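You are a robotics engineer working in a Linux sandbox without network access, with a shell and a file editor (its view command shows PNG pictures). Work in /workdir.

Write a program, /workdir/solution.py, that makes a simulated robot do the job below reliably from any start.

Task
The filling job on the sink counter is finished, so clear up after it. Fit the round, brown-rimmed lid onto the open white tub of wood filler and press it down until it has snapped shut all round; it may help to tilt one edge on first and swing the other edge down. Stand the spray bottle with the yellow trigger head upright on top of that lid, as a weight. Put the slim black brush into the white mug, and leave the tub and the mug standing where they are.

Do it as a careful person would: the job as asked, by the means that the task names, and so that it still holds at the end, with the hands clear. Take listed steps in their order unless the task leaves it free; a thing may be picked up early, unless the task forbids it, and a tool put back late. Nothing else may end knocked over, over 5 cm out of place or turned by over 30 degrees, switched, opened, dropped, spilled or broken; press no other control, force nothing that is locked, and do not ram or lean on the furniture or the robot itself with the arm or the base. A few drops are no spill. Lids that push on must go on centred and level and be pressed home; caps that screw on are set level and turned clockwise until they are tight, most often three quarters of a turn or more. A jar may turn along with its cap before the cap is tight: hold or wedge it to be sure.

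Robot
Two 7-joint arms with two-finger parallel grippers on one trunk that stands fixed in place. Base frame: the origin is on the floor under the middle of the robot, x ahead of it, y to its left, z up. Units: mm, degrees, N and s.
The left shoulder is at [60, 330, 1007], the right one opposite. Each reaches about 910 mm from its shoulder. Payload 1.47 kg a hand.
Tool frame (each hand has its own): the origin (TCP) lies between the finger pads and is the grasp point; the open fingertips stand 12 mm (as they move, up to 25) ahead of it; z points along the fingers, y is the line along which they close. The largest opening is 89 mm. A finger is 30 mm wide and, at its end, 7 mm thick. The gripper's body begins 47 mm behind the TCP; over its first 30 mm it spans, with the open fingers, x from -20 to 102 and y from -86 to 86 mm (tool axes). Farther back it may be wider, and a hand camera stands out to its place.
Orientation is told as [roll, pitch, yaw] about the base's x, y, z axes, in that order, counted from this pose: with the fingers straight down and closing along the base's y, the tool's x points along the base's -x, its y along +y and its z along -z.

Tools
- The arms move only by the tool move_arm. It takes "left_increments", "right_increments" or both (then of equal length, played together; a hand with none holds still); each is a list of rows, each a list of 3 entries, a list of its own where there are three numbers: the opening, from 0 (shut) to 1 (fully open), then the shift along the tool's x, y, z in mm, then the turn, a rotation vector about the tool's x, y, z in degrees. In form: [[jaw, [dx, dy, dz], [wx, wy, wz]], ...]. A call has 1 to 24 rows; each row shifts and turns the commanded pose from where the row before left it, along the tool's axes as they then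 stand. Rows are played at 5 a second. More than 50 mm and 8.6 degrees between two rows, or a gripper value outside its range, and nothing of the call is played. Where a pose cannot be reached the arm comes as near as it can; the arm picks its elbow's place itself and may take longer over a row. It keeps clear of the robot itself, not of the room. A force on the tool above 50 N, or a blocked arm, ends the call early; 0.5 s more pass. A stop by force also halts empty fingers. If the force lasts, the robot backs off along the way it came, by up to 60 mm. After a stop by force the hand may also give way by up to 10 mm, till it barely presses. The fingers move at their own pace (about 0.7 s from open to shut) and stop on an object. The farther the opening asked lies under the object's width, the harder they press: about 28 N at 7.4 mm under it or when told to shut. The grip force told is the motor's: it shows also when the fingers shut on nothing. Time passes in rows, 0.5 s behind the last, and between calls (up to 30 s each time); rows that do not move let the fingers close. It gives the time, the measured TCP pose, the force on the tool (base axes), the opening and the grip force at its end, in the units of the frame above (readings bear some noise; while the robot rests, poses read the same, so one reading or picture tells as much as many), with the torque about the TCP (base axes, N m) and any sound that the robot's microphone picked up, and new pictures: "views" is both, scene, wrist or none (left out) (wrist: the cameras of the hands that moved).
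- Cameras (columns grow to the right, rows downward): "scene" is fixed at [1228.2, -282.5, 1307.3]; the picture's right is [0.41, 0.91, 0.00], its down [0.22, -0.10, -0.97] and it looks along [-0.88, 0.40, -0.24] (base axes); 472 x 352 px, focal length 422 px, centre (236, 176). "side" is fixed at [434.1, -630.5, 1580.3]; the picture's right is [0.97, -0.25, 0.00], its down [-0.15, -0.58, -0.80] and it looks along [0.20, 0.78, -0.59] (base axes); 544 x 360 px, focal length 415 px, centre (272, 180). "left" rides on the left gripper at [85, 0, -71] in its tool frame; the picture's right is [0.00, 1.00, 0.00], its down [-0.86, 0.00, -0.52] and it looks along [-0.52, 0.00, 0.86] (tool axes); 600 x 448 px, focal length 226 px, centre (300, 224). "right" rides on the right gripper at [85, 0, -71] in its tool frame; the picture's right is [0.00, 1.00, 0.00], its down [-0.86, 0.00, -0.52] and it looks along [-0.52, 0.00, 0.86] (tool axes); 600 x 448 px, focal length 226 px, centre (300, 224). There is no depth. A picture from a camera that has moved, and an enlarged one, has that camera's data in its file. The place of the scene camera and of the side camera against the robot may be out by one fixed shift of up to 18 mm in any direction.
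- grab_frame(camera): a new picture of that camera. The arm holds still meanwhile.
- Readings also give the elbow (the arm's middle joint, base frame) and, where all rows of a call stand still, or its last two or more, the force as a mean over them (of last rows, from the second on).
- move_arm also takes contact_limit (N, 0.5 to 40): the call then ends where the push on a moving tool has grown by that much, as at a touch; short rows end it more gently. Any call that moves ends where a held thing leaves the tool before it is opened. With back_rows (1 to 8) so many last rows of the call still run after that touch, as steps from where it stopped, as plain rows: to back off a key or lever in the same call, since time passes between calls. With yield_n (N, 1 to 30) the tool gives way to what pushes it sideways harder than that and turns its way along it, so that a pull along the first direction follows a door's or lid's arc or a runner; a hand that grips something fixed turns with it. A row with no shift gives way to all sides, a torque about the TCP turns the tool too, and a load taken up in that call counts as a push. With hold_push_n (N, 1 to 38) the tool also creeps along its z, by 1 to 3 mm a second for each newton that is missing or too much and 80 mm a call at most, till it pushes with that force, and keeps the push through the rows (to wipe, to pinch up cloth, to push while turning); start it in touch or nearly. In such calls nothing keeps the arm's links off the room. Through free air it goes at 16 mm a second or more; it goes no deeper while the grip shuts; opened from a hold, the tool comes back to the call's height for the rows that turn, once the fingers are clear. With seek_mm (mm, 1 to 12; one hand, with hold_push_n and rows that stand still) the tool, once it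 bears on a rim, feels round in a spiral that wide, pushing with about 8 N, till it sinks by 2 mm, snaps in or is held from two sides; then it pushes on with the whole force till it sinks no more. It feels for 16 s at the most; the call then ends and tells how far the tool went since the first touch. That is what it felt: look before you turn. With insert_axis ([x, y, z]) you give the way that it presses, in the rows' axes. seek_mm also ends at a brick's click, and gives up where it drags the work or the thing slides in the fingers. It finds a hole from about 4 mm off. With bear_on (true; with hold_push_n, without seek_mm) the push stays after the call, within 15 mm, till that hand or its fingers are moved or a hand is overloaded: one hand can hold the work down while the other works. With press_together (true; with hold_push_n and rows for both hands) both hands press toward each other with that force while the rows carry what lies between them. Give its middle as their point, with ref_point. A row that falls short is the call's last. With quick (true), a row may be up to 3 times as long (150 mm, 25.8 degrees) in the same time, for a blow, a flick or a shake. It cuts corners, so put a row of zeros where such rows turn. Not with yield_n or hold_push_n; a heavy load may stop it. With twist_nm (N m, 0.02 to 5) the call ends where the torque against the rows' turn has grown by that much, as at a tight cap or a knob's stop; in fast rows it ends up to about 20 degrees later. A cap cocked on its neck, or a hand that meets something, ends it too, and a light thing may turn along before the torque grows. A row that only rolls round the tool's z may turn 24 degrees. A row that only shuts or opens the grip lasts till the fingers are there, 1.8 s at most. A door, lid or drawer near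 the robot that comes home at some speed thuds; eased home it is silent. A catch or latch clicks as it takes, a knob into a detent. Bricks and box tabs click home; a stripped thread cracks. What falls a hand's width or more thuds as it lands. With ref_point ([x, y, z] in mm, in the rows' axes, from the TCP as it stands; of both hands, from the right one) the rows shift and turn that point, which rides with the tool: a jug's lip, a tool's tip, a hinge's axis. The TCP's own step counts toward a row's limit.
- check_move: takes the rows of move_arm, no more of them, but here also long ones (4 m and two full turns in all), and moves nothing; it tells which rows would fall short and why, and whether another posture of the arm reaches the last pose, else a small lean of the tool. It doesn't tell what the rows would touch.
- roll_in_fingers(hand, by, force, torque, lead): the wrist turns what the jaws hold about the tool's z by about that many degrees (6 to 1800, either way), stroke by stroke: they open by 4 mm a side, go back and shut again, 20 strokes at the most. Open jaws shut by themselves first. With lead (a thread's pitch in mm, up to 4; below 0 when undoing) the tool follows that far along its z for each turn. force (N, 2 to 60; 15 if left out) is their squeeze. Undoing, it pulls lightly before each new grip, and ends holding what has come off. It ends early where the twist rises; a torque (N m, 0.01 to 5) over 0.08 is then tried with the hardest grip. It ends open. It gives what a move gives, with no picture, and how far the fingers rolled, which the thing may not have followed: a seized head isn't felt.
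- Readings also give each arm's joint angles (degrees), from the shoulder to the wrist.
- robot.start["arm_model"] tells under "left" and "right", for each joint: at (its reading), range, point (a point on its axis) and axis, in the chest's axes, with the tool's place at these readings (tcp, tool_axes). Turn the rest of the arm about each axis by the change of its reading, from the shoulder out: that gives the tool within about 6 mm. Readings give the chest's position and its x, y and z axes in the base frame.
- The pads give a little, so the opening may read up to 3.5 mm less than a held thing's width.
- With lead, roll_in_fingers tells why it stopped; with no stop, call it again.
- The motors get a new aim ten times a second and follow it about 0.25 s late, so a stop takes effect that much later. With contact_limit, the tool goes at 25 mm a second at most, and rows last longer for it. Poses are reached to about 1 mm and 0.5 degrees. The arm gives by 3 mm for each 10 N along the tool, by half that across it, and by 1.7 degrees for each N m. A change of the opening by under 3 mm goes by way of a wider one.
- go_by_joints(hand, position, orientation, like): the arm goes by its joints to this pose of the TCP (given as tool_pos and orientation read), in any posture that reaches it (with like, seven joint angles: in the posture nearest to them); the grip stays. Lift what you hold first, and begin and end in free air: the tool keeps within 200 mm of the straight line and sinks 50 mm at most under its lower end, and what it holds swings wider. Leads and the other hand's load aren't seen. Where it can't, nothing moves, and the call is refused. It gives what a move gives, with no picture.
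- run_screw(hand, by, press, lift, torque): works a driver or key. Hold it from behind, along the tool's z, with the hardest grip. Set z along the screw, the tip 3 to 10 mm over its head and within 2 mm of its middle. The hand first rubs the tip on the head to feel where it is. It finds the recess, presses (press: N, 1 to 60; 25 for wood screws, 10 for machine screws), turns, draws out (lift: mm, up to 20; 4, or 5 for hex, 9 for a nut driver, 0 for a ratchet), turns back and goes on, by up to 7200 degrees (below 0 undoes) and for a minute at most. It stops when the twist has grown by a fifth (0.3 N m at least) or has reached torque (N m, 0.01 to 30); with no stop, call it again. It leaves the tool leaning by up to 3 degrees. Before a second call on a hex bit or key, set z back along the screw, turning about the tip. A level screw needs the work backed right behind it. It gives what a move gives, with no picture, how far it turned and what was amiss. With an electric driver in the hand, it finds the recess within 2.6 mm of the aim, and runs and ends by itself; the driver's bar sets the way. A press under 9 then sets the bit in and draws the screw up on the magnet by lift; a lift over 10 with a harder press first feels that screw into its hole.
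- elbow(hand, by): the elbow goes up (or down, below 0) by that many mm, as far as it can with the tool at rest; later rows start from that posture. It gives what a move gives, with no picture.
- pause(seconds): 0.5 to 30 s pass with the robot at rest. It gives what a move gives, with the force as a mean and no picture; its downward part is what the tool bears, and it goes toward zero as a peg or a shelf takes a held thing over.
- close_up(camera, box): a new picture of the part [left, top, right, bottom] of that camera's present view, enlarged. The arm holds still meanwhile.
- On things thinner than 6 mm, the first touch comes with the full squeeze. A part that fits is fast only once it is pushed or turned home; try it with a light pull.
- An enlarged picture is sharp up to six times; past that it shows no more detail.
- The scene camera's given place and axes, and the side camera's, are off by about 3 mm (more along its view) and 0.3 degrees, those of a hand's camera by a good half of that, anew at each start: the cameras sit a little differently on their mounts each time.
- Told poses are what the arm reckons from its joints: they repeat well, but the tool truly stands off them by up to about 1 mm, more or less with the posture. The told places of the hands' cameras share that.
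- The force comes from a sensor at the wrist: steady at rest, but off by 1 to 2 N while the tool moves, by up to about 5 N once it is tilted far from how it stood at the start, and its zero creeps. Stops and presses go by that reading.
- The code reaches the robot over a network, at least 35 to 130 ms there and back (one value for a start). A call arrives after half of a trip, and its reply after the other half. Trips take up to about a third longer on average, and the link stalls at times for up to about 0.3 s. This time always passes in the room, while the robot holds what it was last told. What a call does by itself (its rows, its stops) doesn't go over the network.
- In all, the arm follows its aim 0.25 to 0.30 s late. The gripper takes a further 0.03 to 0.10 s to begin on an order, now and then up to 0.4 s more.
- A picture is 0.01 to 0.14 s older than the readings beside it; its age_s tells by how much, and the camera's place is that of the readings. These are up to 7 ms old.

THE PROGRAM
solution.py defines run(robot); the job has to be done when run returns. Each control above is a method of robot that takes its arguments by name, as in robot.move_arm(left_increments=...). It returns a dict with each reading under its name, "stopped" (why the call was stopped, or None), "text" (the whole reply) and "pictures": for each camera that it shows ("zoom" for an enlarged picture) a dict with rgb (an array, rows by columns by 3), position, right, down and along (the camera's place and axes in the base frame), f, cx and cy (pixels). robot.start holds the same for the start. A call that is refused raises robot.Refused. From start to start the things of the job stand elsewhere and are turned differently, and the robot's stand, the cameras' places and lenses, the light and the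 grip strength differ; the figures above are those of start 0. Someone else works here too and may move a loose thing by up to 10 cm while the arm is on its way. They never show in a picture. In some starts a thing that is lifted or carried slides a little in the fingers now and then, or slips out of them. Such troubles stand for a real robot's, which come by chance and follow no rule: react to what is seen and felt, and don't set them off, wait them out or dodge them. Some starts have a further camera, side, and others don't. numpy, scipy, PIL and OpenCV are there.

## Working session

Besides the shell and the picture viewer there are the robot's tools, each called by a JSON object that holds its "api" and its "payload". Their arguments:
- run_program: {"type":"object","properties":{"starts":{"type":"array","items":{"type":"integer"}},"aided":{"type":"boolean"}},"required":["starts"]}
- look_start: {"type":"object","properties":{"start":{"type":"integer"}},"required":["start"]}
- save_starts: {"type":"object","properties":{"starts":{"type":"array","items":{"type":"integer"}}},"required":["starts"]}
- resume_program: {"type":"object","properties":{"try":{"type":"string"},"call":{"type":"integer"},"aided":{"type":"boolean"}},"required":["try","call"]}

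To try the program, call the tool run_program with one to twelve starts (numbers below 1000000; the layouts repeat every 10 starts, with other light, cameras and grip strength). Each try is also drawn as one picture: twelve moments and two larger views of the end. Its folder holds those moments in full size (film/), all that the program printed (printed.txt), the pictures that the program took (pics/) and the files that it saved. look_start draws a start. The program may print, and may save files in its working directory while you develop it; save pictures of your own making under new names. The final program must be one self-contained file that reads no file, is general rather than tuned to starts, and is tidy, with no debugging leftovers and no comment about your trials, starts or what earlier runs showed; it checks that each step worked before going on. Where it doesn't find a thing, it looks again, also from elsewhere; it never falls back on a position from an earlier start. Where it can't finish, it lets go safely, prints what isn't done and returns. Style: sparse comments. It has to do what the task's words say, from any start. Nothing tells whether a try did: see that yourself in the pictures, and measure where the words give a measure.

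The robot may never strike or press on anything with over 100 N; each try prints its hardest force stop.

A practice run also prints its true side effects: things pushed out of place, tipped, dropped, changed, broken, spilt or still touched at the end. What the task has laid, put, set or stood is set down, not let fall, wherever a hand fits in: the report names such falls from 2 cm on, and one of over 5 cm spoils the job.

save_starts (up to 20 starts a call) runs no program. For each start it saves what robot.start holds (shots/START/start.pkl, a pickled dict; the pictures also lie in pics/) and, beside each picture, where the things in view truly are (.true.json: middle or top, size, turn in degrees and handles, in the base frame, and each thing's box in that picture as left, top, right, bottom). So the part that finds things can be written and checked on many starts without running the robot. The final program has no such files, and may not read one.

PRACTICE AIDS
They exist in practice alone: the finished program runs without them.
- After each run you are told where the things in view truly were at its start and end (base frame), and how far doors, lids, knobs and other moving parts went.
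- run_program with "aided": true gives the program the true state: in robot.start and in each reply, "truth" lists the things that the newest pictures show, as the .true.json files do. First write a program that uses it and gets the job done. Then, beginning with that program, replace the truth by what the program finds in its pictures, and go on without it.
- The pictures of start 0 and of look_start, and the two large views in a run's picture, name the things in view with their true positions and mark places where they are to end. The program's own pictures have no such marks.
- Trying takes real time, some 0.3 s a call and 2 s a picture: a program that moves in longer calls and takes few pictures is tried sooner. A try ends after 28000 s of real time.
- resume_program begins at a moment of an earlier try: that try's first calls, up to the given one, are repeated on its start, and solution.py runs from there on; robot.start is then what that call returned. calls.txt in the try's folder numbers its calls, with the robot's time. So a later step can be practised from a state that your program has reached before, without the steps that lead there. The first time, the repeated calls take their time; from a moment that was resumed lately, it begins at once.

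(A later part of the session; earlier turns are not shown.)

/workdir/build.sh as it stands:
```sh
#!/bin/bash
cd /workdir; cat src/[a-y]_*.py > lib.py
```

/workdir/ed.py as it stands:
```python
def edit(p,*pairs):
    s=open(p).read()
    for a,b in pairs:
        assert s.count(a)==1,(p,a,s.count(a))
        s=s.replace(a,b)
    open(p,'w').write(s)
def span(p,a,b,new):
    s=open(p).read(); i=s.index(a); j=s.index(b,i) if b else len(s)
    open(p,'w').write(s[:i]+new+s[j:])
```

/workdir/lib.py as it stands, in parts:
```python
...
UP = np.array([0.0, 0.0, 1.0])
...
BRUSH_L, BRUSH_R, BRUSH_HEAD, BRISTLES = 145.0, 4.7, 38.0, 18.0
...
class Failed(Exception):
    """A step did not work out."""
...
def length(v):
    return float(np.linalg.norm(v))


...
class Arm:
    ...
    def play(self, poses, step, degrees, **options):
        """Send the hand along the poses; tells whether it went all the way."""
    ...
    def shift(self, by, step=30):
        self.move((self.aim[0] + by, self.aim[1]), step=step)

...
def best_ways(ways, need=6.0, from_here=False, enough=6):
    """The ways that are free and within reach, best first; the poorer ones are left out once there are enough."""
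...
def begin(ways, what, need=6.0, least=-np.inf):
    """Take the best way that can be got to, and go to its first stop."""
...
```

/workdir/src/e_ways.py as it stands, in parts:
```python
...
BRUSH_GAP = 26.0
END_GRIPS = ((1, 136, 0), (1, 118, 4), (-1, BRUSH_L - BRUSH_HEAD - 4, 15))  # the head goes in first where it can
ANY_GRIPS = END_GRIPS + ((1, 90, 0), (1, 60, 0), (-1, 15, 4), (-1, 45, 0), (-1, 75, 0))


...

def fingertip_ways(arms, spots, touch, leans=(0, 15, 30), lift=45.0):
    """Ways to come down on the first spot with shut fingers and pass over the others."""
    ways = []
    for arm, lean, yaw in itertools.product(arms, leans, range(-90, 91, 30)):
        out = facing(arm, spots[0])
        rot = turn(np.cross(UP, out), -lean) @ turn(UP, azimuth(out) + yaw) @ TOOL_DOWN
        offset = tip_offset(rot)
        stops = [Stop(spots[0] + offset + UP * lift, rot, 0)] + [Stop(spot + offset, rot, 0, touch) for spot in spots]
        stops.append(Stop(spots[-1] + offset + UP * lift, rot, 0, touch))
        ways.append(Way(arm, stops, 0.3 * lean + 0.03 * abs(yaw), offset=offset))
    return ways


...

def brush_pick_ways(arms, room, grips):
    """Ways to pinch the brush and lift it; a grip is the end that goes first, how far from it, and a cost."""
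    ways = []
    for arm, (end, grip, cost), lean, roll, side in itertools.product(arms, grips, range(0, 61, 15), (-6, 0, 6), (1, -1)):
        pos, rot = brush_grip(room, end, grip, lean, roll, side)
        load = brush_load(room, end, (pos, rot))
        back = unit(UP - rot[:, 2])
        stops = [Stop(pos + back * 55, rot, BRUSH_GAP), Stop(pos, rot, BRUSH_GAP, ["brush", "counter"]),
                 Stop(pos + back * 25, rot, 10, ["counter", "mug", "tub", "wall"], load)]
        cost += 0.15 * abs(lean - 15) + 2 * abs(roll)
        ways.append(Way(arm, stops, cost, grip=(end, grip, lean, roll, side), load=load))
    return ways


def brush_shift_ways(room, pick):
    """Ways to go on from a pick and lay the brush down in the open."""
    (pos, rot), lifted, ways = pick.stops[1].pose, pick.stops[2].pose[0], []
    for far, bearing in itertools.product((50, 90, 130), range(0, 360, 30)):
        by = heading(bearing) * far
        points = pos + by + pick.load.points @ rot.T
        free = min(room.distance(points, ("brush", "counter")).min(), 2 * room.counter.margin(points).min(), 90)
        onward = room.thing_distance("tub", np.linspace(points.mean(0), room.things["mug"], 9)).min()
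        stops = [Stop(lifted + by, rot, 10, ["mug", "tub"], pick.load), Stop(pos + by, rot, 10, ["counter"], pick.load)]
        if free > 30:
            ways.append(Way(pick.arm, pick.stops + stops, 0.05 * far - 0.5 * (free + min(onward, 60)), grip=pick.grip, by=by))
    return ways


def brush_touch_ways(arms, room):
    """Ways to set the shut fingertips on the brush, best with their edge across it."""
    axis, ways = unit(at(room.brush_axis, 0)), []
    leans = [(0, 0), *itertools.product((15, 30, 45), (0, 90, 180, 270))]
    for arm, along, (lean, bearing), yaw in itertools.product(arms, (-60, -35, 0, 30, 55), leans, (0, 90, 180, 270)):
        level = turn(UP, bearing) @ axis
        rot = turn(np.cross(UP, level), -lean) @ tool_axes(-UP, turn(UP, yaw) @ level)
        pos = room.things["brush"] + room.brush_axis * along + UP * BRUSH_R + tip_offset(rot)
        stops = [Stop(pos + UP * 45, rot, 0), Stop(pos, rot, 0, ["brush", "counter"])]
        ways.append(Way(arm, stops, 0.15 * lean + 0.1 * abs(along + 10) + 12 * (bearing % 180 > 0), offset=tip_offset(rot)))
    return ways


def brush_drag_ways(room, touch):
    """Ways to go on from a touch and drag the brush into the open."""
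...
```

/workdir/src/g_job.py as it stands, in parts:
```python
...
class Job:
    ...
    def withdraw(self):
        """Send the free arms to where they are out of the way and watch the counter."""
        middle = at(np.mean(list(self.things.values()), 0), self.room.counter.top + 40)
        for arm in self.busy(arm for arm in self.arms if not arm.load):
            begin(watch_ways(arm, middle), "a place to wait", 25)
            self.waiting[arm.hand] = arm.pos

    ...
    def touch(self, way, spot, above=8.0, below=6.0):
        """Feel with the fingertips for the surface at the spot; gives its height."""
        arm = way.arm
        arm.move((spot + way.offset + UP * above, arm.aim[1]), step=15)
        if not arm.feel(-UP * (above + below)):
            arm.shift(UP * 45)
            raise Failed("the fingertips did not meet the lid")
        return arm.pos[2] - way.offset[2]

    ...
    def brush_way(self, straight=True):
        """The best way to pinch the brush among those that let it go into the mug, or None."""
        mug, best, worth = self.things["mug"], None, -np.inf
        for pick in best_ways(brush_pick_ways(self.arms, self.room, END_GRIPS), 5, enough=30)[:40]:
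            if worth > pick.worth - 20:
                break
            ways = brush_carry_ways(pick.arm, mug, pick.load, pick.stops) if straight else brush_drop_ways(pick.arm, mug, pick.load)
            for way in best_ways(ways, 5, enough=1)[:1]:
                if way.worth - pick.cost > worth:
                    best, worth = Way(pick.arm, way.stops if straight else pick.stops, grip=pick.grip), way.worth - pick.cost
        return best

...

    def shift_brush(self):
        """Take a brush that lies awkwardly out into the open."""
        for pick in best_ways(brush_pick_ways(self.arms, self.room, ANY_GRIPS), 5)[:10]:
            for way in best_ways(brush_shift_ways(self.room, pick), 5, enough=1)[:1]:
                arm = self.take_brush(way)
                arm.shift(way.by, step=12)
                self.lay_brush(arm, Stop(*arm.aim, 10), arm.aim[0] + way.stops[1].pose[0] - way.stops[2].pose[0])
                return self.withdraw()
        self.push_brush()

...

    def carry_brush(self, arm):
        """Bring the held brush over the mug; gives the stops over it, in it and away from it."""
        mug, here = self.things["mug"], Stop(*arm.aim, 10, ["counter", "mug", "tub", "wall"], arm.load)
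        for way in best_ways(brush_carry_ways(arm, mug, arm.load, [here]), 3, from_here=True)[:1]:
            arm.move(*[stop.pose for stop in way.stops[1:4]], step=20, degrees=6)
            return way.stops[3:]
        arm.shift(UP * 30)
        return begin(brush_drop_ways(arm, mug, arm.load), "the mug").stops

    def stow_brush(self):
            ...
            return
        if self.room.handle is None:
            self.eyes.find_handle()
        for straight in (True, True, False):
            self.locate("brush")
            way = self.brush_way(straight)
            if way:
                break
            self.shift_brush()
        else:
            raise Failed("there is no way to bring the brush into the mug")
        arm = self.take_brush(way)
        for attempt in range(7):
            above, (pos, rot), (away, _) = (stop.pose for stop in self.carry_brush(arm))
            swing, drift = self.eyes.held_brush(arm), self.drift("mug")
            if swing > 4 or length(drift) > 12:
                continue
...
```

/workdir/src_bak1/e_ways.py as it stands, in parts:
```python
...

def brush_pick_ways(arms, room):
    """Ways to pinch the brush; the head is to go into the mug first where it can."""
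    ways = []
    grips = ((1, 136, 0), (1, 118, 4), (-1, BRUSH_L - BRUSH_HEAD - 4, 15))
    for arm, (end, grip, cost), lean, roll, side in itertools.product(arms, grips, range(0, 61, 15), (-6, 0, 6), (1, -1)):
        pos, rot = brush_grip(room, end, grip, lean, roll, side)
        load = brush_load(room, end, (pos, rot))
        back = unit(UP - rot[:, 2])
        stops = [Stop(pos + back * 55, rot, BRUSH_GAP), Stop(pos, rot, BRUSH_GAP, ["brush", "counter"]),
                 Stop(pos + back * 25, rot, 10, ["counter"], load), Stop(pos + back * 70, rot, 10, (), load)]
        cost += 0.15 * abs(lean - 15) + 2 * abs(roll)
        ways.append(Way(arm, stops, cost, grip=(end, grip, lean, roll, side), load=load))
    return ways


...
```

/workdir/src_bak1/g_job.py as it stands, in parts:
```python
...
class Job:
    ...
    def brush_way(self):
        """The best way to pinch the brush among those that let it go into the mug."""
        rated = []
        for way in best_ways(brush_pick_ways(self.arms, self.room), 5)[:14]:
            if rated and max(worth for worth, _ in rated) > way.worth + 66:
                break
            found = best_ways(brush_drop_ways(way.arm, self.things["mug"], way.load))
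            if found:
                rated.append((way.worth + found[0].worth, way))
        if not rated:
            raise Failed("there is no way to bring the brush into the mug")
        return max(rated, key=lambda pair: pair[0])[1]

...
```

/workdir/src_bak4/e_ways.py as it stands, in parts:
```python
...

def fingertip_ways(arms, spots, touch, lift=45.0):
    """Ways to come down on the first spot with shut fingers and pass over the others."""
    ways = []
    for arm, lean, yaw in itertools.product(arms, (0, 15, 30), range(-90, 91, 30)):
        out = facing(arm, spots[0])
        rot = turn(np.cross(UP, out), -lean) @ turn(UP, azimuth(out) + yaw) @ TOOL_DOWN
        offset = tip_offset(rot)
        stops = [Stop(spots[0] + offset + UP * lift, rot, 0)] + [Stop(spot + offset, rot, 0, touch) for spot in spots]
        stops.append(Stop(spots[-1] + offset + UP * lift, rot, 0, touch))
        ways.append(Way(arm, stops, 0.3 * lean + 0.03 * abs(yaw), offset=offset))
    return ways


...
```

```bash
cd /workdir && python - <<'E'
from ed import *
span('src/g_job.py','    def shift_brush(self):','    def carry_brush','''    def drag_brush(self):
        """Drag a brush that lies awkwardly out into the open."""
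        drags = (best_ways(brush_drag_ways(self.room, touch), 4, enough=1)
                 for touch in best_ways(brush_touch_ways(self.arms, self.room), 4)[:10])
        way = begin(next(filter(None, drags), []), "the brush", 4)
        arm, drift = way.arm, self.drift("brush")
        if length(drift) > 8:
            raise Failed("the brush was moved")
        if self.touch(way, way.stops[1].pose[0] - way.offset + drift, 18, 12) > self.room.counter.top + BRUSH_R:
            print("drag", way.by, arm.pos - way.stops[1].pose[0], arm.rot[:, 2])  #dbg
            arm.shift(-UP * 2.5)
            print("drag force", arm.force)  #dbg
            arm.play([(arm.aim[0] + way.by, arm.aim[1])], 5, 5, contact_limit=12)
            print("dragged", arm.force, arm.reply["stopped"], self.things["brush"] + way.by)  #dbg
        arm.shift(UP * 45)
        self.withdraw()

''')
edit('src/g_job.py',('            self.shift_brush()','            self.drag_brush()'),
 ('raise Failed("the fingertips did not meet the lid")','raise Failed("the fingertips met nothing")'),
 ('brush_pick_ways(self.arms, self.room, END_GRIPS)','brush_pick_ways(self.arms, self.room)'))
span('src/e_ways.py','def brush_shift_ways','def brush_touch_ways','')
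edit('src/e_ways.py',
 ('END_GRIPS = ((1, 136, 0), (1, 118, 4), (-1, BRUSH_L - BRUSH_HEAD - 4, 15))  # the head goes in first where it can\nANY_GRIPS = END_GRIPS + ((1, 90, 0), (1, 60, 0), (-1, 15, 4), (-1, 45, 0), (-1, 75, 0))\n',
  'BRUSH_GRIPS = ((1, 136, 0), (1, 118, 4), (-1, BRUSH_L - BRUSH_HEAD - 4, 15))  # the head goes in first where it can\n'),
 ('def brush_pick_ways(arms, room, grips):','def brush_pick_ways(arms, room):'),
 ('itertools.product(arms, grips, range(0, 61, 15)','itertools.product(arms, BRUSH_GRIPS, range(0, 61, 15)'),
 ('def fingertip_ways(arms, spots, touch, leans=(0, 15, 30), lift=45.0):','def fingertip_ways(arms, spots, touch, lift=45.0):'),
 ('itertools.product(arms, leans, range(-90, 91, 30))','itertools.product(arms, (0, 15, 30), range(-90, 91, 30))'))
E
cat sol_dev.py; cat devres2.py; cat devlog.py; cat runs/054_start110/printed.txt; grep -n "" runs/054_start110/calls.txt | tail -40
```

```text
import sys
sys.path.insert(0,'/workdir')
from devlog import dev_run
def run(robot):
    dev_run(robot)
from devlog import *
from devlog import log
import json
def resumed_job(robot,run,look):
    """A Job at a moment of a logged run."""
    S=pickle.load(open('/workdir/runs/%s/start.pkl'%run,'rb')); d=pickle.load(open('/workdir/runs/%s/look_%03d.pkl'%(run,look),'rb'))
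    now=robot.pause(seconds=.5); pics={}
    for c in ('scene','side','right','left'):
        try: pics[c]=robot.grab_frame(camera=c)['pictures'][c]
        except robot.Refused: pass
    robot.start.update({**S,**now,'pictures':pics})
    spy=Spy(robot); lib.Eyes=LogEyes
    def both(*a): log('>> %.0fs #%d'%(spy.clock,spy.n),*a); print('%.0fs #%d'%(spy.clock,spy.n),*a)
    lib.print=both
    job=lib.Job(spy); job.room.counter=Counter(*d['counter']); job.things.update(d['things']); job.room.brush_axis=d['axis']; job.eyes.offsets=dict(d['offsets']); job.top_felt=True
    pickle.dump(S,open('start.pkl','wb'))
    return job,spy,d
def show(job,names=('lid','tub')):
    r=job.eyes.robot; r.fresh={}; r.grab_frame(camera='scene')
    print([(n,r.T[NAMES[n]]['centre'],r.T[NAMES[n]]['tilt']) for n in names],[(a.pos,a.opening,a.force) for a in job.arms if a.load])
"""Development wrapper: logs what the real eyes find against the truth (aided) and dumps the looks."""
import sys,os,pickle,time
sys.path.insert(0,'/workdir')
import lib
from devworld import *
LOG=open('log.txt','w')
def log(*a): print(*a,file=LOG,flush=True)
class Spy:
    def __init__(s,robot): s._r=robot; s.start=robot.start; s.Refused=robot.Refused; s.T={}; s.fresh={}; s.clock=0; s.n=0; s.pics=[]; s.take(robot.start)
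    def take(s,rep):
        t={t['name']:t for t in rep.get('truth') or []}; s.T.update(t); s.fresh.update(t); s.clock=rep.get('clock',s.clock)
    def __getattr__(s,k):
        f=getattr(s._r,k)
        def g(**kw):
            rep=f(**kw); s.take(rep); s.n+=1
            if k in('close_up','grab_frame'): s.pics.append((kw['camera'],dict(list(rep['pictures'].values())[0])))
            heard=rep['text'].partition('heard:')[2].split('\n')[0]
            if heard: log('    heard',s.n,heard)
            if rep.get('stopped') and 'contact_limit' not in kw: log('    STOP',s.n,rep['stopped'])
            return rep
        return g
def foot(t,name):
    r=Room(); set_truth(r,{NAMES[name]:t}); p=r.things[name]
    if name=='lid': p[2]=t['centre'][2]-4.7
    return p
class LogEyes(Eyes):
    k=0
    def look(self,points,skip):
        self.robot.pics=[]; views=Eyes.look(self,points,skip); self.k+=1
        pics={c:{**p,'rgb':cv2.imencode('.jpg',p['rgb'],[1,93])[1]} for c,p in self.robot.pics}
        state={h:dict(pos=a.pos,rot=a.rot,opening=a.opening,posture=a.posture,load=a.load and (a.load.name,a.load.points)) for h,a in self.arms.items()}
        pickle.dump(dict(label=(skip+('handle',))[0],pics=pics,truth=dict(self.robot.fresh),arms=state,things=dict(self.room.things),axis=self.room.brush_axis,offsets=dict(self.offsets),counter=(self.room.counter.corner,self.room.counter.degrees)),open('look_%03d.pkl'%self.k,'wb'))
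        return views
    def spot(self,name,views,middle,reach):
        t0=time.process_time(); s=Eyes.spot(self,name,views,middle,reach); t=self.robot.fresh.get(NAMES[name]); self.robot.fresh={}
        err=''
        if s and s.low_side is not None: log('    askew',s.x)
        if s and t:
            e=s.foot-foot(t,name); err='err %s%s'%(e,' BAD' if length(e)>7 and s.merit>LIKELY else '')+(' yaw %.0f'%((s.degrees-t['yaw']+180)%360-180) if name=='brush' else '')+(' tilt %d'%t['tilt'] if t['tilt']>1 else '')
        log('  %.0fs #%d L%d'%(self.robot.clock,self.robot.n,self.k),name,reach,s and '%s moved %.0f merit %.2f'%(s.foot,length((s.foot-middle)[:2]),s.merit),s and ' '.join('%s%d/%d'%(v.camera[:2],q[1]*100,q[0]*100) for v,q in zip(views,s.shares)),err,'%.1fs'%(time.process_time()-t0))
        return s
    def survey(self):
        self.log={}; ok=Eyes.survey(self)
        for k,s in self.log.items():
            t=self.robot.T.get(NAMES[k]); log('survey',k,s and (s.foot,round(s.merit,2),t and s.foot-foot(t,k)))
        log('offsets',self.offsets); return ok
    def place_counter(self):
        Eyes.place_counter(self); log('counter',self.room.counter.corner,round(self.room.counter.degrees,1))
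    def held_lid(self,arm):
        self.robot.fresh={}
        try: r=Eyes.held_lid(self,arm)
        except Failed as e: r=e
        x,sh,vs,parts,_=self.log; T=self.robot.fresh; err='tilt %s'%T.get('lid',{}).get('tilt')
        if len(x)>4 and 'lid' in T and NAMES['tub'] in T:
            (o,(p,R)),_=parts(x); tub=foot(T[NAMES['tub']],'tub'); err='rel err %s true rel %s tilt %d'%((p+R[:,2]*LID_H/2-at(x[4:],self.room.counter.top))-(T['lid']['centre']-tub),T['lid']['centre']-tub,T['lid']['tilt'])
        log('  %.0fs #%d L%d'%(self.robot.clock,self.robot.n,self.k),'held_lid',r,x,' '.join(v.camera[:2]+','.join('%d/%d'%tuple(u[::-1]*100) for u in q) for v,q in zip(vs,sh)),err)
        if isinstance(r,Failed): raise r
        return r
    def held_brush(self,arm):
        self.robot.fresh={}; r=Eyes.held_brush(self,arm); t=self.robot.fresh.get(NAMES['brush'])
        log('  %.0fs #%d L%d'%(self.robot.clock,self.robot.n,self.k),'held_brush %.2f %d'%self.log,t and (t['centre']-arm.pos)@arm.rot-arm.load.points[3]); return r
    def find_handle(self):
        Eyes.find_handle(self); log('  handle',self.room.handle is not None and round(azimuth(self.room.handle)),self.robot.T.get(NAMES['mug'],{}).get('yaw'))
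    def brush_in_mug(self):
        r=Eyes.brush_in_mug(self); log('  %.0fs #%d L%d'%(self.robot.clock,self.robot.n,self.k),'brush_in_mug',r,'%.2f'%self.log); return r
def dev_run(robot):
    spy=Spy(robot); lib.Eyes=LogEyes
    share=float(open('/workdir/noside.txt').read())
    if int(robot.start['pictures']['scene']['rgb'].sum())%100<share*100:
        spy.start={**robot.start,'pictures':{k:v for k,v in robot.start['pictures'].items() if k!='side'}}; print('NO SIDE'); log('>> NO SIDE')
    def both(*a):
        log('>> %.0fs #%d'%(spy.clock,spy.n),*a)
        if not (a and isinstance(a[0],str) and a[0] in ('rim','pressed','swing','down','lowered','brush','in mug') or str(a[0]).startswith('Done')): print('%.0fs #%d'%(spy.clock,spy.n),*a)
    lib.print=both
    pickle.dump({k:v for k,v in robot.start.items() if k!='pictures'},open('start.pkl','wb'))
    lib.run(spy); print('end %.0fs'%spy.clock,spy.n,'calls')
the brush did not come between the fingers
there is no way to take the brush
there is no way to take the brush
there is no way to take the brush
there is no way to take the brush
there is no way to take the brush
there is no way to take the brush
there is no way to take the brush
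Done: shutting the tub.
Done: standing the bottle on the lid.
Not done: putting the brush into the mug.
447:447 420.6 s close_up
448:448 420.8 s close_up
449:449 420.9 s close_up
450:450 421.1 s close_up
451:451 421.3 s close_up
452:452 421.5 s close_up
453:453 421.6 s close_up
454:454 421.7 s close_up
455:455 422.0 s close_up
456:456 422.1 s close_up
457:457 422.3 s close_up
458:458 422.4 s close_up
459:459 422.7 s close_up
460:460 422.9 s close_up
461:461 423.0 s close_up
462:462 423.2 s close_up
463:463 423.4 s close_up
464:464 423.6 s close_up
465:465 423.7 s close_up
466:466 423.8 s close_up
467:467 427.0 s close_up
468:468 427.2 s close_up
469:469 427.3 s close_up
470:470 427.5 s close_up
471:471 427.8 s close_up
472:472 427.9 s close_up
473:473 428.0 s close_up
474:474 428.2 s close_up
475:475 428.4 s close_up
476:476 428.6 s close_up
477:477 428.7 s close_up
478:478 428.9 s close_up
479:479 429.2 s close_up
480:480 429.4 s close_up
481:481 429.5 s close_up
482:482 429.7 s close_up
483:483 430.1 s close_up
484:484 430.2 s close_up
485:485 430.4 s close_up
486:486 430.5 s close_up
```

```bash
cd /workdir && cat src/f_eyes.py; cat summ.py
```

```text
# ---------------------------------------------------------------- finding things

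# The ways that each thing can rest: its outline then, and its height over the counter.
RESTS = {"lid": [(lid_outline, 0), (rim_outline, 0), (shut_outline, SHUT_H - LID_H)],
         "tub": [(tub_outline, 0)], "mug": [(mug_outline, 0)], "bottle": [(bottle_outline, 0), (bottle_outline, SHUT_H)],
         "brush": [(functools.partial(brush_outline, bristles=(0, y, z)), BRUSH_R + PROP * (z < 0))
                   for y, z in ((-1, 0), (1, 0), (0, -1))]}
TURNS = {"bottle": range(0, 360, 30), "brush": range(0, 360, 6)}
EXTENTS = {"lid": (LID_R, -10, 20), "tub": (TUB_R, 0, TUB_H), "mug": (MUG_R, 40, MUG_H + 10),
           "bottle": (45, 190, BOTTLE_H + 10), "brush": (BRUSH_L / 2, -5, 5)}
LIKELY, SURE, PLAIN = 0.3, 0.55, 1.6  # merits from which a sight counts, needs no wider search, and has no rival


def merit_of(shares):
    """How well an outline fits, from its shares in each view."""
    each = shares[:, 1] - 0.3 * shares[:, 0]
    return float(np.sum(np.where(each > 0, each, each / 2)))


class Sight:
    """An outline fitted to the views, from a peak of the search."""

    upturned, low_side = False, None

    def __init__(self, views, outline, peak, height_doubt=0.01):
        _, place, degrees, shifts = peak
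        x, self.shifts, shares = fit(views, lambda x: [(outline, (x[:3], turn(UP, x[3])))], [*place, degrees],
                                     [30, 30, height_doubt, 20], shifts)
        self.views, self.foot, self.degrees, self.shares = views, x[:3], x[3], shares[:, 0]
        self.upturned, self.base = outline is rim_outline, self.foot
        self.outline = outline  #dbg
        self.merit = merit_of(self.shares) * (0.6 if self.upturned else 1)  # the rim alone fits either way up


class AskewSight(Sight):
    """The lid lying loose on the tub (its base), with a tilt and a place of its own."""

    def __init__(self, views, peak, tub):
        def parts(x):
            axes = Rotation.from_rotvec([-x[4], x[3], 0], degrees=True).as_matrix()
            return [(lid_outline, (x[:3], axes)), (wall_outline, (at(x[5:], tub[2]), np.eye(3)))]

        x, self.shifts, shares = fit(views, parts, [*peak[1], 0, 0, *tub[:2]], [30, 30, 3, 5, 5, 15, 15], peak[3],
                                     (9, 6, 4, 2.5, 1.5, 1.5))
        self.views, self.foot, self.base, self.shares = views, x[:3], at(x[5:], tub[2]), shares.mean(1)
        self.low_side = unit(at(x[3:5], 1e-6))
        self.merit = merit_of(self.shares) * 0.8 * (length(x[3:5]) > 2.5)
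        self.x = x  #dbg


def best_sight(sights):
    return max(sights, key=lambda sight: sight.merit, default=None)


def pose_scores(views, outline, poses):
    """How well the outline shows at each pose."""
    nudges, scores = box_points((-1, -1, -1), (1, 1, 1), 1), np.zeros(len(poses))
    for view, (i, pose) in itertools.product(views, enumerate(poses)):
        agree, seen = Probes(view, outline, pose).score(nudges * view.doubt, 4)
        scores[i] += (agree - 0.2 * seen).max()
    return scores


class Eyes:
    """Takes the pictures and keeps the room's things where they are seen."""

    def __init__(self, robot, room, arms):
        self.robot, self.room = robot, room
        self.arms = {arm.hand: arm for arm in arms}
        self.first = robot.start["pictures"]
        self.mounts, self.offsets = {}, {}
        for hand, arm in self.arms.items():
            picture = self.first[hand]
            axes = np.array([picture["right"], picture["down"], picture["along"]])
            self.mounts[hand] = ((picture["position"] - arm.pos) @ arm.rot, axes @ arm.rot)
        self.overview = [self.view(camera, picture) for camera, picture in self.first.items()]

    def view(self, camera, picture, skip=()):
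        view = View(picture, camera, 2.0 if camera in self.arms else 4.0 if camera in self.offsets else 10.0)
        view.offset = self.offsets.get(camera, 0)
        view.eye = view.eye - view.offset
        view.hide([solid for arm in self.arms.values() for solid in arm.solids()] + self.room.solids(skip))
        return view

    def lens(self, camera):
        """The camera as it stands now, with its first picture."""
        picture = dict(self.first[camera])
        if camera in self.arms:
            arm, (place, axes) = self.arms[camera], self.mounts[camera]
            picture["position"] = arm.pos + arm.rot @ place
            picture["right"], picture["down"], picture["along"] = axes @ arm.rot.T
        return picture

    def look(self, points, skip):
        """New views, enlarged on the points, from the cameras that show some of them."""
        views = []
        for camera in self.first:
            view = self.view(camera, self.lens(camera), skip)
            pixels = view.pixels(points)
            if np.mean(look_up(view.nearest, pixels[None]) > length(points.mean(0) - view.eye) - 60) < 0.1:
                continue
            pixels = np.clip(pixels[pixels[:, 0] > -1e4], 0, view.size)
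            low, high = pixels.min(0), pixels.max(0)
            half = view.size / 2 * np.clip(((high - low) / view.size).max(), 1 / 5, 1)
            middle = np.clip((low + high) / 2, half, view.size - half)
            box = np.round(np.concatenate([middle - half, middle + half])).astype(int).tolist()
            views.append(self.view(camera, self.robot.close_up(camera=camera, box=box)["pictures"]["zoom"], skip))
        return views

    def look_at(self, name, middle, reach):
        radius, low, high = EXTENTS[name]
        points = [ring(middle + UP * h, (radius + reach) * share) for h in (low, high) for share in (0.3, 0.65, 1)]
        return self.look(np.vstack(points), (name, "tub") if name == "lid" else (name,))

    def spot(self, name, views, middle, reach):
        """The best sight of the thing within reach of middle, in any way that it can rest."""
        counter, sights = self.room.counter, []
        for outline, height in RESTS[name]:
            if (reach > 50 or abs(counter.top + height - middle[2]) < 20) and all(sight.merit < PLAIN for sight in sights):
                peaks = search(views, outline, at(middle, counter.top + height), reach, TURNS.get(name, (0,)), 4.0,
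                               lambda places: counter.margin(places) > (-25 if name == "lid" else 15))
                sights += [Sight(views, outline, peak) for peak in peaks if peak[0] > peaks[0][0] / 2]
        tub = self.room.things["tub"]
        if name == "lid" and length(tub + UP * TUB_H - middle) < reach + 45 and all(sight.merit < 1 for sight in sights):
            sights += [AskewSight(views, peak, tub) for peak in search(views, lid_outline, tub + UP * (TUB_H - 2), 32)[:1]]
        return best_sight(sights)

    def note(self, name, sight):
        if name == "mug" and length(sight.foot - self.room.things["mug"]) > 12:
            self.room.handle = None
        self.room.things[name] = sight.foot
        if name == "brush":
            self.room.brush_axis = unit(heading(sight.degrees) * BRUSH_L / 2 + UP * (sight.foot[2] - self.room.counter.top - BRUSH_R))
        if name == "bottle":
            self.room.trigger = heading(sight.degrees)
        if name == "lid":
            self.room.upturned, self.room.low_side = sight.upturned, sight.low_side
            if sight.foot[2] > self.room.counter.top + TUB_H / 2:
                self.room.things["tub"] = at(sight.base, self.room.counter.top)

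    def calibrate(self, sight):
        """Learn how far off the fixed cameras stand from a thing that a hand's camera has seen too."""
        good = {view.camera: view.offset + shift for view, shift, share in zip(sight.views, sight.shifts, sight.shares)
                if share[1] > 0.6}
        if good.keys() & self.arms.keys():
            self.offsets.update({camera: offset for camera, offset in good.items() if camera not in self.arms})

    def find(self, name, everywhere=False):
        """Look for the thing where it was, then round that place; tells whether it was found."""
        counter, last = self.room.counter, self.room.things.get(name)
        sight = None if last is None else self.spot(name, self.look_at(name, last, 25), last, 16)
        if not sight or sight.merit < SURE or length(sight.foot - last) > 7:
            middle, reach = (counter.corner + counter.axes @ [-130, 290, 0], 380) if everywhere or last is None else (last, 130)
            sight = self.spot(name, self.look_at(name, middle, reach), middle, reach) or sight
            if not sight or sight.merit < LIKELY / 2:
                return False
            sight = self.spot(name, self.look_at(name, sight.foot, 25), sight.foot, 16)
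        if not sight or sight.merit < LIKELY:
            return False
        self.note(name, sight)
        self.calibrate(sight)
        return True

    def look_over(self):
        """Bring the places of the standing things up to date."""
        for name in ("tub", "mug", "bottle"):
            self.find(name)
        if self.room.handle is None:
            self.find_handle()

    def gather(self, cameras):
        """Add whole pictures to the overview."""
        self.overview += [self.view(camera, self.robot.grab_frame(camera=camera)["pictures"][camera]) for camera in cameras]

    def survey(self):
        """Find the counter and what stands on it in the overview; tells whether that worked."""
        def in_reach(places):
            return (places[..., 0] > -100) & (np.abs(np.hypot(places[..., 0], places[..., 1]) - 650) < 350)

        views = self.overview
        peaks = [peak for z in range(800, 1100, 30) for peak in search(views, lid_outline, at((200, 0), z), 850, (0,), 8, in_reach)]
        if not peaks:
            return False
        sights = {"lid": Sight(views, lid_outline, max(peaks, key=lambda peak: peak[0]), 30)}
        for name in ("tub", "mug", "bottle"):
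            outline = RESTS[name][0][0]
            peaks = search(views, outline, sights["lid"].foot, 650, TURNS.get(name, (0,))[::2], 6, in_reach)
            sights[name] = best_sight(Sight(views, outline, peak) for peak in peaks)
        self.log = sights  #dbg
        if not all(sight and sight.merit > SURE for sight in sights.values()):
            return False
        self.room.things.update({name: sight.foot for name, sight in sights.items()})
        self.calibrate(sights["lid"])
        for view in views:
            view.hide(self.room.solids(()))
            view.eye = view.eye - self.offsets.get(view.camera, 0)
        self.room.counter = find_counter(views, sights["lid"].foot, list(self.room.things.values()))
        return True

    def place_counter(self):
        self.room.counter = fit_counter(self.overview, self.room.counter)

    def find_handle(self):
        """Note the way that the mug's handle points, if one way stands out."""
        mug, bearings = self.room.things["mug"], np.arange(0, 360, 10)
        views = self.look(np.vstack([ring(mug + UP * h, 85) for h in (0, MUG_H)]), ())
        scores = pose_scores(views, handle_outline, [(mug, turn(UP, bearing)) for bearing in bearings])
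        if scores.max() > np.roll(scores, -scores.argmax())[3:-2].max() + 0.2:
            self.room.handle = heading(bearings[scores.argmax()])

    def held_lid(self, arm):
        """See how the held lid hangs (middle and droop, as for hooked_pose); tells whether the tub is seen under it."""
        ahead, tub, load = arm.rot[:, 2], self.room.things["tub"], arm.load
        level = tool_axes(np.cross(ahead, np.cross(UP, ahead)), ahead)

        def lid(x):
            axes = turn(level[:, 1], x[3]) @ level
            return [(lid_outline, (arm.pos + arm.rot @ x[:3] - ahead * LID_R + axes @ [LID_R, 0, -LID_H / 2], axes))]

        def both(x):
            return lid(x) + [(tub_outline, (at(x[4:], tub[2]), np.eye(3)))]

        rim = ring(arm.pos + arm.rot @ PINCH, LID_R + 12)
        views = self.look(np.vstack([rim + UP * 12, rim - UP * 80, ring(tub, TUB_R + 12)]), ("lid", "tub"))
        doubts, reaches = [3, 1.5, 4, 8, 15, 15], (9, 6, 4, 2.5, 1.5, 1.5)
        fits = [fit(views, lid, [*PINCH, droop], doubts[:4], np.zeros((len(views), 3)), reaches) for droop in range(0, 105, 8)]
        x, shifts, shares = max(fits, key=lambda found: merit_of(found[2][:, 0]))
        self.log = x, shares, views, lid, shifts  #dbg
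        if merit_of(shares[:, 0]) < LIKELY:
            raise Failed("the lid is not seen in the fingers")
        load.middle, load.droop = x[:3], x[3]
        for peak in search(views, tub_outline, tub, 24)[:1]:
            x, _, shares = fit(views, both, [*PINCH, load.droop, *peak[1][:2]], doubts, shifts, reaches[1:])
            self.log = x, shares, views, both, _  #dbg
            if min(merit_of(shares[:, 0]), merit_of(shares[:, 1])) > LIKELY:
                load.middle, load.droop, self.room.things["tub"] = x[:3], x[3], at(x[4:], tub[2])
                return True
        return False

    def held_brush(self, arm):
        """See how far the brush has swung between the fingers; gives that angle and turns the load by it."""
        points = arm.load.points
        axis = unit(points[0] - points[-1])
        pivot = points[0] + axis * (([0, 0, tip_reach(arm.opening) - 5] - points[0]) @ axis)
        swings = np.array([swing for swing in range(-90, 91, 3) if swing == 0 or (turn([0, 1, 0], swing) @ axis)[2] > -0.35])
        tips = np.array([turn([0, 1, 0], swing) @ (points[0] - pivot) for swing in swings])
        lines = arm.pos + (pivot + tips[:, None] * np.linspace(0.25, 1.2, 20)[:, None]) @ arm.rot.T
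        shaft, end, beyond = lines[:, :15], lines[:, 11:15], lines[:, 16:]
        views = [view for view in self.look(np.vstack(lines[:, ::3]), ("brush",)) if view.camera != arm.hand]
        poses = [(arm.pos + arm.rot @ pivot, arm.rot @ tool_axes([0, 1, 0], tip)) for tip in tips]
        scores = -np.minimum(0.02 * np.abs(swings), 0.15 + 0.003 * np.abs(swings))
        for view in views:
            edges = pose_scores([view], lambda eye: shaft_outline(eye, 10, length(tips[0]) - 8), poses)
            support = edges + 0.5 * view.dark_share(shaft) + 0.4 * view.dark_share(end)
            scores += support - 0.6 * np.maximum(support, 0.5) * view.dark_share(beyond)  # the brush does not run on
        swing = swings[scores.argmax()] if scores.max() > 0.45 else 0
        arm.load.points = pivot + (points - pivot) @ turn([0, 1, 0], swing).T
        self.log = scores.max(), swing  #dbg
        return abs(swing)

    def brush_in_mug(self):
        """Whether two cameras see the brush leaning on the mug's rim from inside."""
        rim = self.room.things["mug"] + UP * MUG_H
        views = self.look(np.vstack([ring(rim + UP * h, r) for h in (-20, 50) for r in (20, 80)]), ("mug", "brush"))
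        axes = np.array([turn(UP, bearing) @ turn([0, 1, 0], -slope)[:, 0]
                         for bearing, slope in itertools.product(range(0, 360, 5), (40, 48, 56, 64))])
        lines = (rim + unit(axes * [1, 1, 0]) * 36)[:, None] + axes[:, None] * np.linspace(-14, 32, 9)[:, None]
        shares = np.sort([view.dark_share(lines) for view in views], 0)
        self.log = shares[-2].max() if len(views) > 1 else 0  #dbg
        return len(views) > 1 and shares[-2].max() > 0.48
import sys,glob,re
for r in sorted(glob.glob('/workdir/runs/'+sys.argv[1]+'*')):
    L=open(r+'/log.txt').read().splitlines(); print('==',r.split('/')[-1])
    for l in L:
        m=re.search(r'merit (\d\.\d\d)',l); mv=re.search(r'moved (\d+)',l); t=re.search(r'held_lid.*tilt (\d+)',l); hb=re.search(r'held_brush (\S+) (-?\d+)',l)
        sw=re.search(r'swing \[\s*(\S+)\s+(\S+)',l); dn=re.search(r'down \[\s*\S+\s+\S+\s+(-?[\d.]+)',l)
        if 'BAD' in l or 'STOP' in l or (m and float(m[1])<0.7) or 'None None' in l or (t and int(t[1])>14) or ('held_lid' in l and 'held_lid True' not in l) or (hb and (abs(int(hb[2]))>3 or float(hb[1])<0.5)) or 'brush_in_mug False' in l or ('heard' in l and 'snap' not in l) or (sw and abs(float(sw[1]))+abs(float(sw[2]))>12) or (dn and float(dn[1])>8) or (l.startswith('>>') and not re.search(r'#\d+ (rim|pressed|swing|down|lowered|brush \(|in mug|Done)',l)):
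            print(re.sub(r' +',' ',l)[:170])
```

```bash
cd /workdir && cp solution.py final_054.py && echo 0 > noside.txt && ./build.sh && cp sol_dev.py solution.py && python -c "import lib"
```

```text
(no output)
```

{"api": "run_program", "payload": {"starts": [110], "aided": true}}

```text
start 110: the program ran to its end; ended at 381 s after 357 calls; force stops 0; side effects: none; picture: runs/055_start110/film.png
truly, at the start (base frame, mm): wood filler tub middle [685.0, -110.0, 990.0], turned 163.0 degrees; spray bottle of green cleaner middle [663.0, 207.0, 1064.0], turned -45.0 degrees; lid middle [581.0, -213.0, 950.0], turned -45.0 degrees; black detail brush middle [638.0, 60.0, 949.0], turned -123.0 degrees; enamel mug middle [768.0, 24.0, 985.0], turned -45.0 degrees; spray trigger middle [642.0, 228.0, 1196.0], turned to -0.0 degrees (shut 0.0, open 18.0); spray head middle [657.0, 213.0, 1100.0], turned -45.0 degrees
truly, at the end (base frame, mm): wood filler tub middle [686.0, -109.0, 990.0], turned 164.0 degrees; spray bottle of green cleaner middle [684.0, -107.0, 1157.0], turned -42.0 degrees; lid middle [686.0, -109.0, 1033.0], turned -47.0 degrees; black detail brush middle [768.0, 26.0, 1008.0], turned -48.0 degrees; enamel mug middle [768.0, 24.0, 985.0], turned -45.0 degrees; spray trigger middle [663.0, -87.0, 1289.0], turned to -0.0 degrees (shut 0.0, open 18.0); spray head middle [679.0, -101.0, 1193.0], turned -42.0 degrees
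truly, parts that move: spray trigger turns from 0 (shut) to 18 (open) degrees: -0 at the start, -0 to -0 on the way, -0 at the end; swing spout turns from -35 (shut) to 70 (open) degrees: 0 at the start, 0 to 0 on the way, 0 at the end; hot tap turns from 0 (shut) to 85 (open) degrees: 0 at the start, 0 to 0 on the way, 0 at the end; cold tap turns from 0 (shut) to 85 (open) degrees: 0 at the start, 0 to 0 on the way, 0 at the end
146s #123 the fingertips met nothing
end 378s 357 calls
```

```bash
cd /workdir && cat runs/055_start110/log.txt | cut -c1-200 | sed -n 8,200p
```

```text
  38s #21 L2 mug 16 [754.8  34.4 945.7] moved 1 merit 2.16 sc66/80 ri90/100 le90/100 si82/100 err [-2.6 -0.2  0.7] 0.1s
  38s #25 L3 bottle 16 [660.4 206.  945.7] moved 4 merit 1.39 sc60/100 ri63/100 le69/100 si65/100 err [-2.6 -1.   0.7] 0.3s
  handle -40 -45.0
  38s #33 L5 brush 380 [643.   57.5 950.4] moved 122 merit 2.68 sc97/100 ri93/100 le99/100 si97/100 err [-2.6 -1.8  0.4] yaw 1 11.8s
  38s #37 L6 brush 16 [642.7  56.6 950.4] moved 1 merit 2.28 sc98/100 ri97/100 le81/100 si69/100 err [-2.9 -2.6  0.4] yaw 0 0.5s
  38s #41 L7 lid 16 [ 578.  -212.6  945.7] moved 0 merit 2.43 sc80/100 ri90/100 le95/100 si95/100 err [-3.   0.4  0.4] 0.1s
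  38s #45 L8 tub 16 [ 682.6 -110.2  945.7] moved 0 merit 2.50 sc89/100 ri96/100 le92/100 si91/100 err [-2.4 -0.2  0.7] 0.3s
  67s #51 L9 lid 16 [ 578.6 -212.9  945.7] moved 1 merit 1.22 ri70/83 le93/100 si27/46 err [-2.4  0.1  0.4] 0.1s
  72s #56 L10 lid 16 [ 578.6 -212.8  945.7] moved 0 merit 0.95 ri62/75 le79/83 si8/26 err [-2.4  0.2  0.4] 0.2s
counter [ 434.5 -317.2  945.6] -45.3
  81s #62 L11 lid 16 [ 480.3 -194.6  945.6] moved 6 merit 1.46 ri74/83 le100/100 si44/61 err [-1.7  0.4  0.3] 0.1s
  85s #67 L12 lid 16 [ 480.4 -194.5  945.6] moved 0 merit 1.13 ri65/75 le85/85 si21/38 err [-1.6  0.5  0.3] 0.1s
  88s #73 L13 lid 16 [ 475.9 -194.2  945.6] moved 1 merit 1.46 ri75/83 le100/100 si42/59 err [-2.1 -0.2  0.3] 0.1s
  96s #81 L14 lid 16 [ 475.4 -195.   945.6] moved 1 merit 2.55 sc90/100 ri86/100 le97/100 si99/100 err [-2.6 -1.   0.3] 0.1s
  99s #86 L15 lid 16 [ 475.3 -195.   945.6] moved 1 merit 2.11 sc69/77 ri80/100 le77/77 si87/89 err [-2.7 -1.   0.3] 0.1s
  108s #94 L16 held_lid True [   1.9   -1.6   61.2    8.   682.8 -110.3] sc52/64,88/100 ri56/64,66/66 le48/48,71/77 si71/79,76/100 rel err [-0.5 -0.3 -0.2] true rel [ -1.  -1. 204.] tilt 8
  111s #99 L17 held_lid True [   1.4   -2.3   62.     8.   682.9 -110.4] sc61/68,86/100 ri58/60,87/94 le55/55,49/59 si68/79,66/100 rel err [-0.5 -0.8 -0.3] true rel [  1.   1. 137.] tilt 8
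  121s #107 L18 held_lid True [   1.4   -1.5   61.6    4.   682.6 -110.4] sc25/71,78/95 ri53/58,74/84 le49/55,36/51 si71/81,54/91 rel err [-0.4  0.2 -0.7] true rel [  1.   0. 105.] tilt 8
    askew [ 683.4 -109.5 1032.5    3.4   -1.5  682.9 -109.7]
  138s #120 L19 lid 16 [ 683.4 -109.5 1032.5] moved 1 merit 1.02 sc32/64 ri43/91 le93/100 si59/78 err [-1.6  0.5  0.2] tilt 3 0.4s
>> 146s #123 the fingertips met nothing
  157s #133 L20 tub 16 [ 680.7 -109.8  945.6] moved 2 merit 1.09 sc58/63 ri37/45 le45/55 si27/37 err [-3.3 -0.8  0.6] 0.3s
  157s #137 L21 mug 16 [754.8  34.1 945.6] moved 0 merit 2.03 sc62/76 ri83/93 le86/100 si79/94 err [-2.6 -0.5  0.6] 0.1s
  157s #141 L22 bottle 16 [660.6 205.9 945.6] moved 0 merit 1.49 sc75/100 ri58/100 le72/100 si63/100 err [-2.4 -1.1  0.6] 0.3s
    askew [ 682.  -110.1 1032.     3.4   -1.4  681.3 -109.7]
  157s #145 L23 lid 16 [ 682.  -110.1 1032. ] moved 1 merit 1.38 sc34/64 ri79/100 le94/100 si69/85 err [-3.  -0.1 -0.3] tilt 3 0.3s
    askew [ 683.2 -110.9 1032.2    3.2   -1.2  682.5 -110.3]
  166s #152 L24 lid 16 [ 683.2 -110.9 1032.2] moved 1 merit 0.95 sc29/64 ri44/90 le93/100 si46/62 err [-1.8 -0.9 -0.1] tilt 3 0.4s
>> 188s #164 rim [90.3 90.4 90.2 90.7]
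    heard 167  snap
>> 231s #195 pressed [88.4 88.2 88.3 88.3 88.2] snap
  237s #202 L25 lid 16 [ 683.2 -109.  1028.1] moved 2 merit 1.71 sc31/74 ri74/100 le92/100 si84/98 err [-2.8  0.  -0.2] 0.1s
  237s #206 L26 bottle 16 [661.  205.7 945.6] moved 0 merit 1.53 sc74/100 ri62/100 le69/100 si66/100 err [-2.  -1.3  0.6] 0.2s
  237s #210 L27 mug 16 [755.   34.2 945.6] moved 0 merit 2.06 sc69/80 ri81/92 le89/100 si76/94 err [-2.4 -0.5  0.6] 0.1s
  252s #218 L28 bottle 16 [662.2 205.1 945.6] moved 1 merit 1.27 sc11/11 ri72/100 le69/100 si66/100 err [-0.8 -1.9  0.6] 0.4s
  256s #224 L29 bottle 16 [662.9 205.3 945.6] moved 1 merit 1.21 sc13/13 ri71/100 le68/100 si61/100 err [-0.1 -1.7  0.6] 0.3s
  258s #229 L30 bottle 16 [663.1 205.6 945.6] moved 1 merit 1.15 sc11/11 ri68/97 le69/100 si57/100 err [ 0.1 -1.4  0.6] 0.2s
  261s #234 L31 bottle 16 [663.2 205.8 945.6] moved 1 merit 1.09 sc11/13 ri55/86 le70/100 si57/91 err [ 0.2 -1.2  0.6] 0.2s
>> 269s #239 swing [5.3 7.7 0. ] True 49.1
>> 272s #241 swing [1.4 2.  0. ] True 49.1
>> 274s #243 swing [3.  1.8 0. ] True 49.1
>> 277s #245 swing [1.3 1.8 0. ] True 49.1
>> 280s #247 swing [5.  5.2 0. ] True 49.1
>> 282s #249 swing [1.4 3.6 0. ] True 49.1
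>> 285s #251 swing [ 1.2 -0.1  0. ] True 49.1
  285s #254 L32 lid 16 [ 682.9 -110.2 1028.1] moved 1 merit 0.83 sc0/45 le92/100 si42/51 err [-3.1 -1.2 -0.2] 0.2s
>> 295s #258 lowered 9.700020983472768 [-0.1 -0.1  2.6] 49.1
  296s #262 L33 lid 16 [ 683.1 -110.3 1028.1] moved 1 merit 0.50 ri0/6 le69/100 si19/27 err [-2.9 -1.3 -0.2] 0.3s
  296s #265 L34 lid 130 [ 682.9 -110.2 1028.1] moved 1 merit 0.52 ri0/6 le69/100 si23/32 err [-3.1 -1.2 -0.2] 0.5s
  296s #268 L35 lid 16 [ 683.  -110.3 1028.1] moved 0 merit 0.50 ri0/6 le69/100 si20/28 err [-3.  -1.3 -0.2] 0.2s
>> 296s #268 down [-0.1 -0.4  1.7]
  315s #281 L36 lid 16 [ 683.3 -109.3 1028.1] moved 0 merit 1.20 sc25/33 ri47/59 le68/75 si48/63 err [-2.7 -0.3 -0.2] 0.2s
  315s #285 L37 bottle 16 [ 681.7 -107.8 1037.6] moved 2 merit 1.86 sc74/100 ri70/100 le79/100 si81/100 err [-2.3 -0.8 -0.4] 0.2s
  315s #289 L38 mug 16 [755.3  33.9 945.6] moved 0 merit 1.53 sc45/50 ri74/80 le85/100 si29/40 err [-2.1 -0.7  0.6] 0.1s
  315s #293 L39 brush 16 [643.3  56.6 950.3] moved 1 merit 2.34 sc99/100 ri97/100 le84/100 si70/90 err [-2.3 -2.6  0.3] yaw 1 0.5s
  330s #300 L40 brush 16 [645.4  57.3 950.3] moved 2 merit 1.96 sc98/100 ri71/75 le88/100 si38/59 err [-0.2 -1.9  0.3] yaw 1 0.4s
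  334s #305 L41 brush 16 [645.5  57.2 950.3] moved 0 merit 1.74 sc90/93 ri57/61 le86/100 si27/38 err [-0.1 -2.   0.3] yaw 1 0.5s
  339s #312 L42 brush 16 [645.7  57.2 950.3] moved 0 merit 1.28 sc54/56 ri37/40 le81/97 si19/22 err [ 0.1 -2.   0.3] yaw 1 0.9s
>> 339s #312 brush (-1, 103.0, 15, 0, -1) left [-0.4  0.  -1. ]
  353s #321 L43 held_brush 2.38 0 [ 2.4  5.8 -1.3]
  353s #325 L44 mug 16 [756.7  35.2 945.6] moved 2 merit 0.90 sc45/50 ri70/80 le0/13 si25/36 err [-0.7  0.6  0.6] 0.1s
>> 362s #328 in mug True [-0.2  0.1 -3.6] 9.2
  362s #332 L45 mug 16 [757.6  36.7 945.6] moved 2 merit 0.84 sc35/44 ri52/60 le25/34 si21/30 err [0.2 2.1 0.6] 0.1s
  378s #345 L46 mug 16 [755.   34.5 945.6] moved 2 merit 1.52 sc42/50 ri77/82 le90/100 si22/36 err [-2.4 -0.1  0.6] 0.1s
  378s #349 L47 brush_in_mug True 0.81
  378s #353 L48 lid 16 [ 682.9 -109.2 1028.1] moved 0 merit 1.20 sc26/40 ri48/62 le64/74 si52/67 err [-3.1 -0.2 -0.2] 0.1s
  378s #357 L49 bottle 16 [ 678.1 -110.3 1037.6] moved 4 merit 1.65 sc75/100 ri74/100 le47/100 si86/100 err [-5.9 -3.3 -0.4] 0.2s
>> 378s #357 Done: shutting the tub.
>> 378s #357 Done: standing the bottle on the lid.
>> 378s #357 Done: putting the brush into the mug.
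```

```bash
cd /workdir && cat calls.py; sed -n 118,128p runs/055_start110/calls.txt; sed -n 150,166p runs/055_start110/calls.txt; grep -h "did not meet\|met nothing" runs/05*/log.txt runs/04*/log.txt runs/054*/printed.txt; grep -h " rim " runs/053*/log.txt
```

```text
import sys,re,glob,os
r=glob.glob('/workdir/runs/'+sys.argv[1])[0]; a,b=int(sys.argv[2]),int(sys.argv[3]); out=[]; last=None
for l in open(r+'/calls.txt'):
    p=l.split()
    if not p[0].isdigit() or not a<=int(p[0])<=b: continue
    if p[3]=='close_up' and last=='close_up': continue
    last=p[3]; out.append('%s:%.0f%s'%(p[0],float(p[1]),p[3][0]))
print(' '.join(out))
118 138.6 s close_up
119 138.7 s close_up
120 138.9 s close_up
121 140.9 s move_arm
122 144.5 s move_arm
123 146.4 s move_arm
124 148.3 s go_by_joints
125 150.1 s go_by_joints
126 151.9 s go_by_joints
127 153.7 s go_by_joints
128 155.5 s go_by_joints
150 165.8 s close_up
151 165.9 s close_up
152 166.1 s close_up
153 167.9 s move_arm
154 171.8 s move_arm
155 172.8 s move_arm
156 174.5 s move_arm
157 178.3 s move_arm
158 179.3 s move_arm
159 181.0 s move_arm
160 182.9 s move_arm
161 183.7 s move_arm
162 185.5 s move_arm
163 187.2 s move_arm
164 188.2 s move_arm
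165 189.7 s move_arm
166 191.6 s move_arm
>> 146s #123 the fingertips met nothing
>> 179s #135 rim [93.  93.2 92.7 93. ]
>> 179s #147 rim [93.1 92.6 93.2 92.9]
>> 181s #154 rim [92.8 93.  93.4 93.4]
>> 173s #141 rim [93.5 93.6 93.6 93.6]
>> 182s #145 rim [93.3 97.5 97.9 92.8]
>> 217s #184 rim [92.6 93.  92.5 93.2]
>> 177s #135 rim [93.  96.  98.2 92.6]
>> 210s #173 rim [93.  93.4 92.7 92.7]
>> 172s #128 rim [92.5 92.4 92.4 92.7]
>> 171s #134 rim [93.6 93.7 93.  93.3]
>> 185s #131 rim [93.5 93.5 93.4 93.5]
>> 187s #135 rim [91.6 91.3 92.2 92. ]
>> 180s #146 rim [89.5 89.6 90.5 90.3]
>> 187s #139 rim [93.2 93.1 93.  93.2]
```

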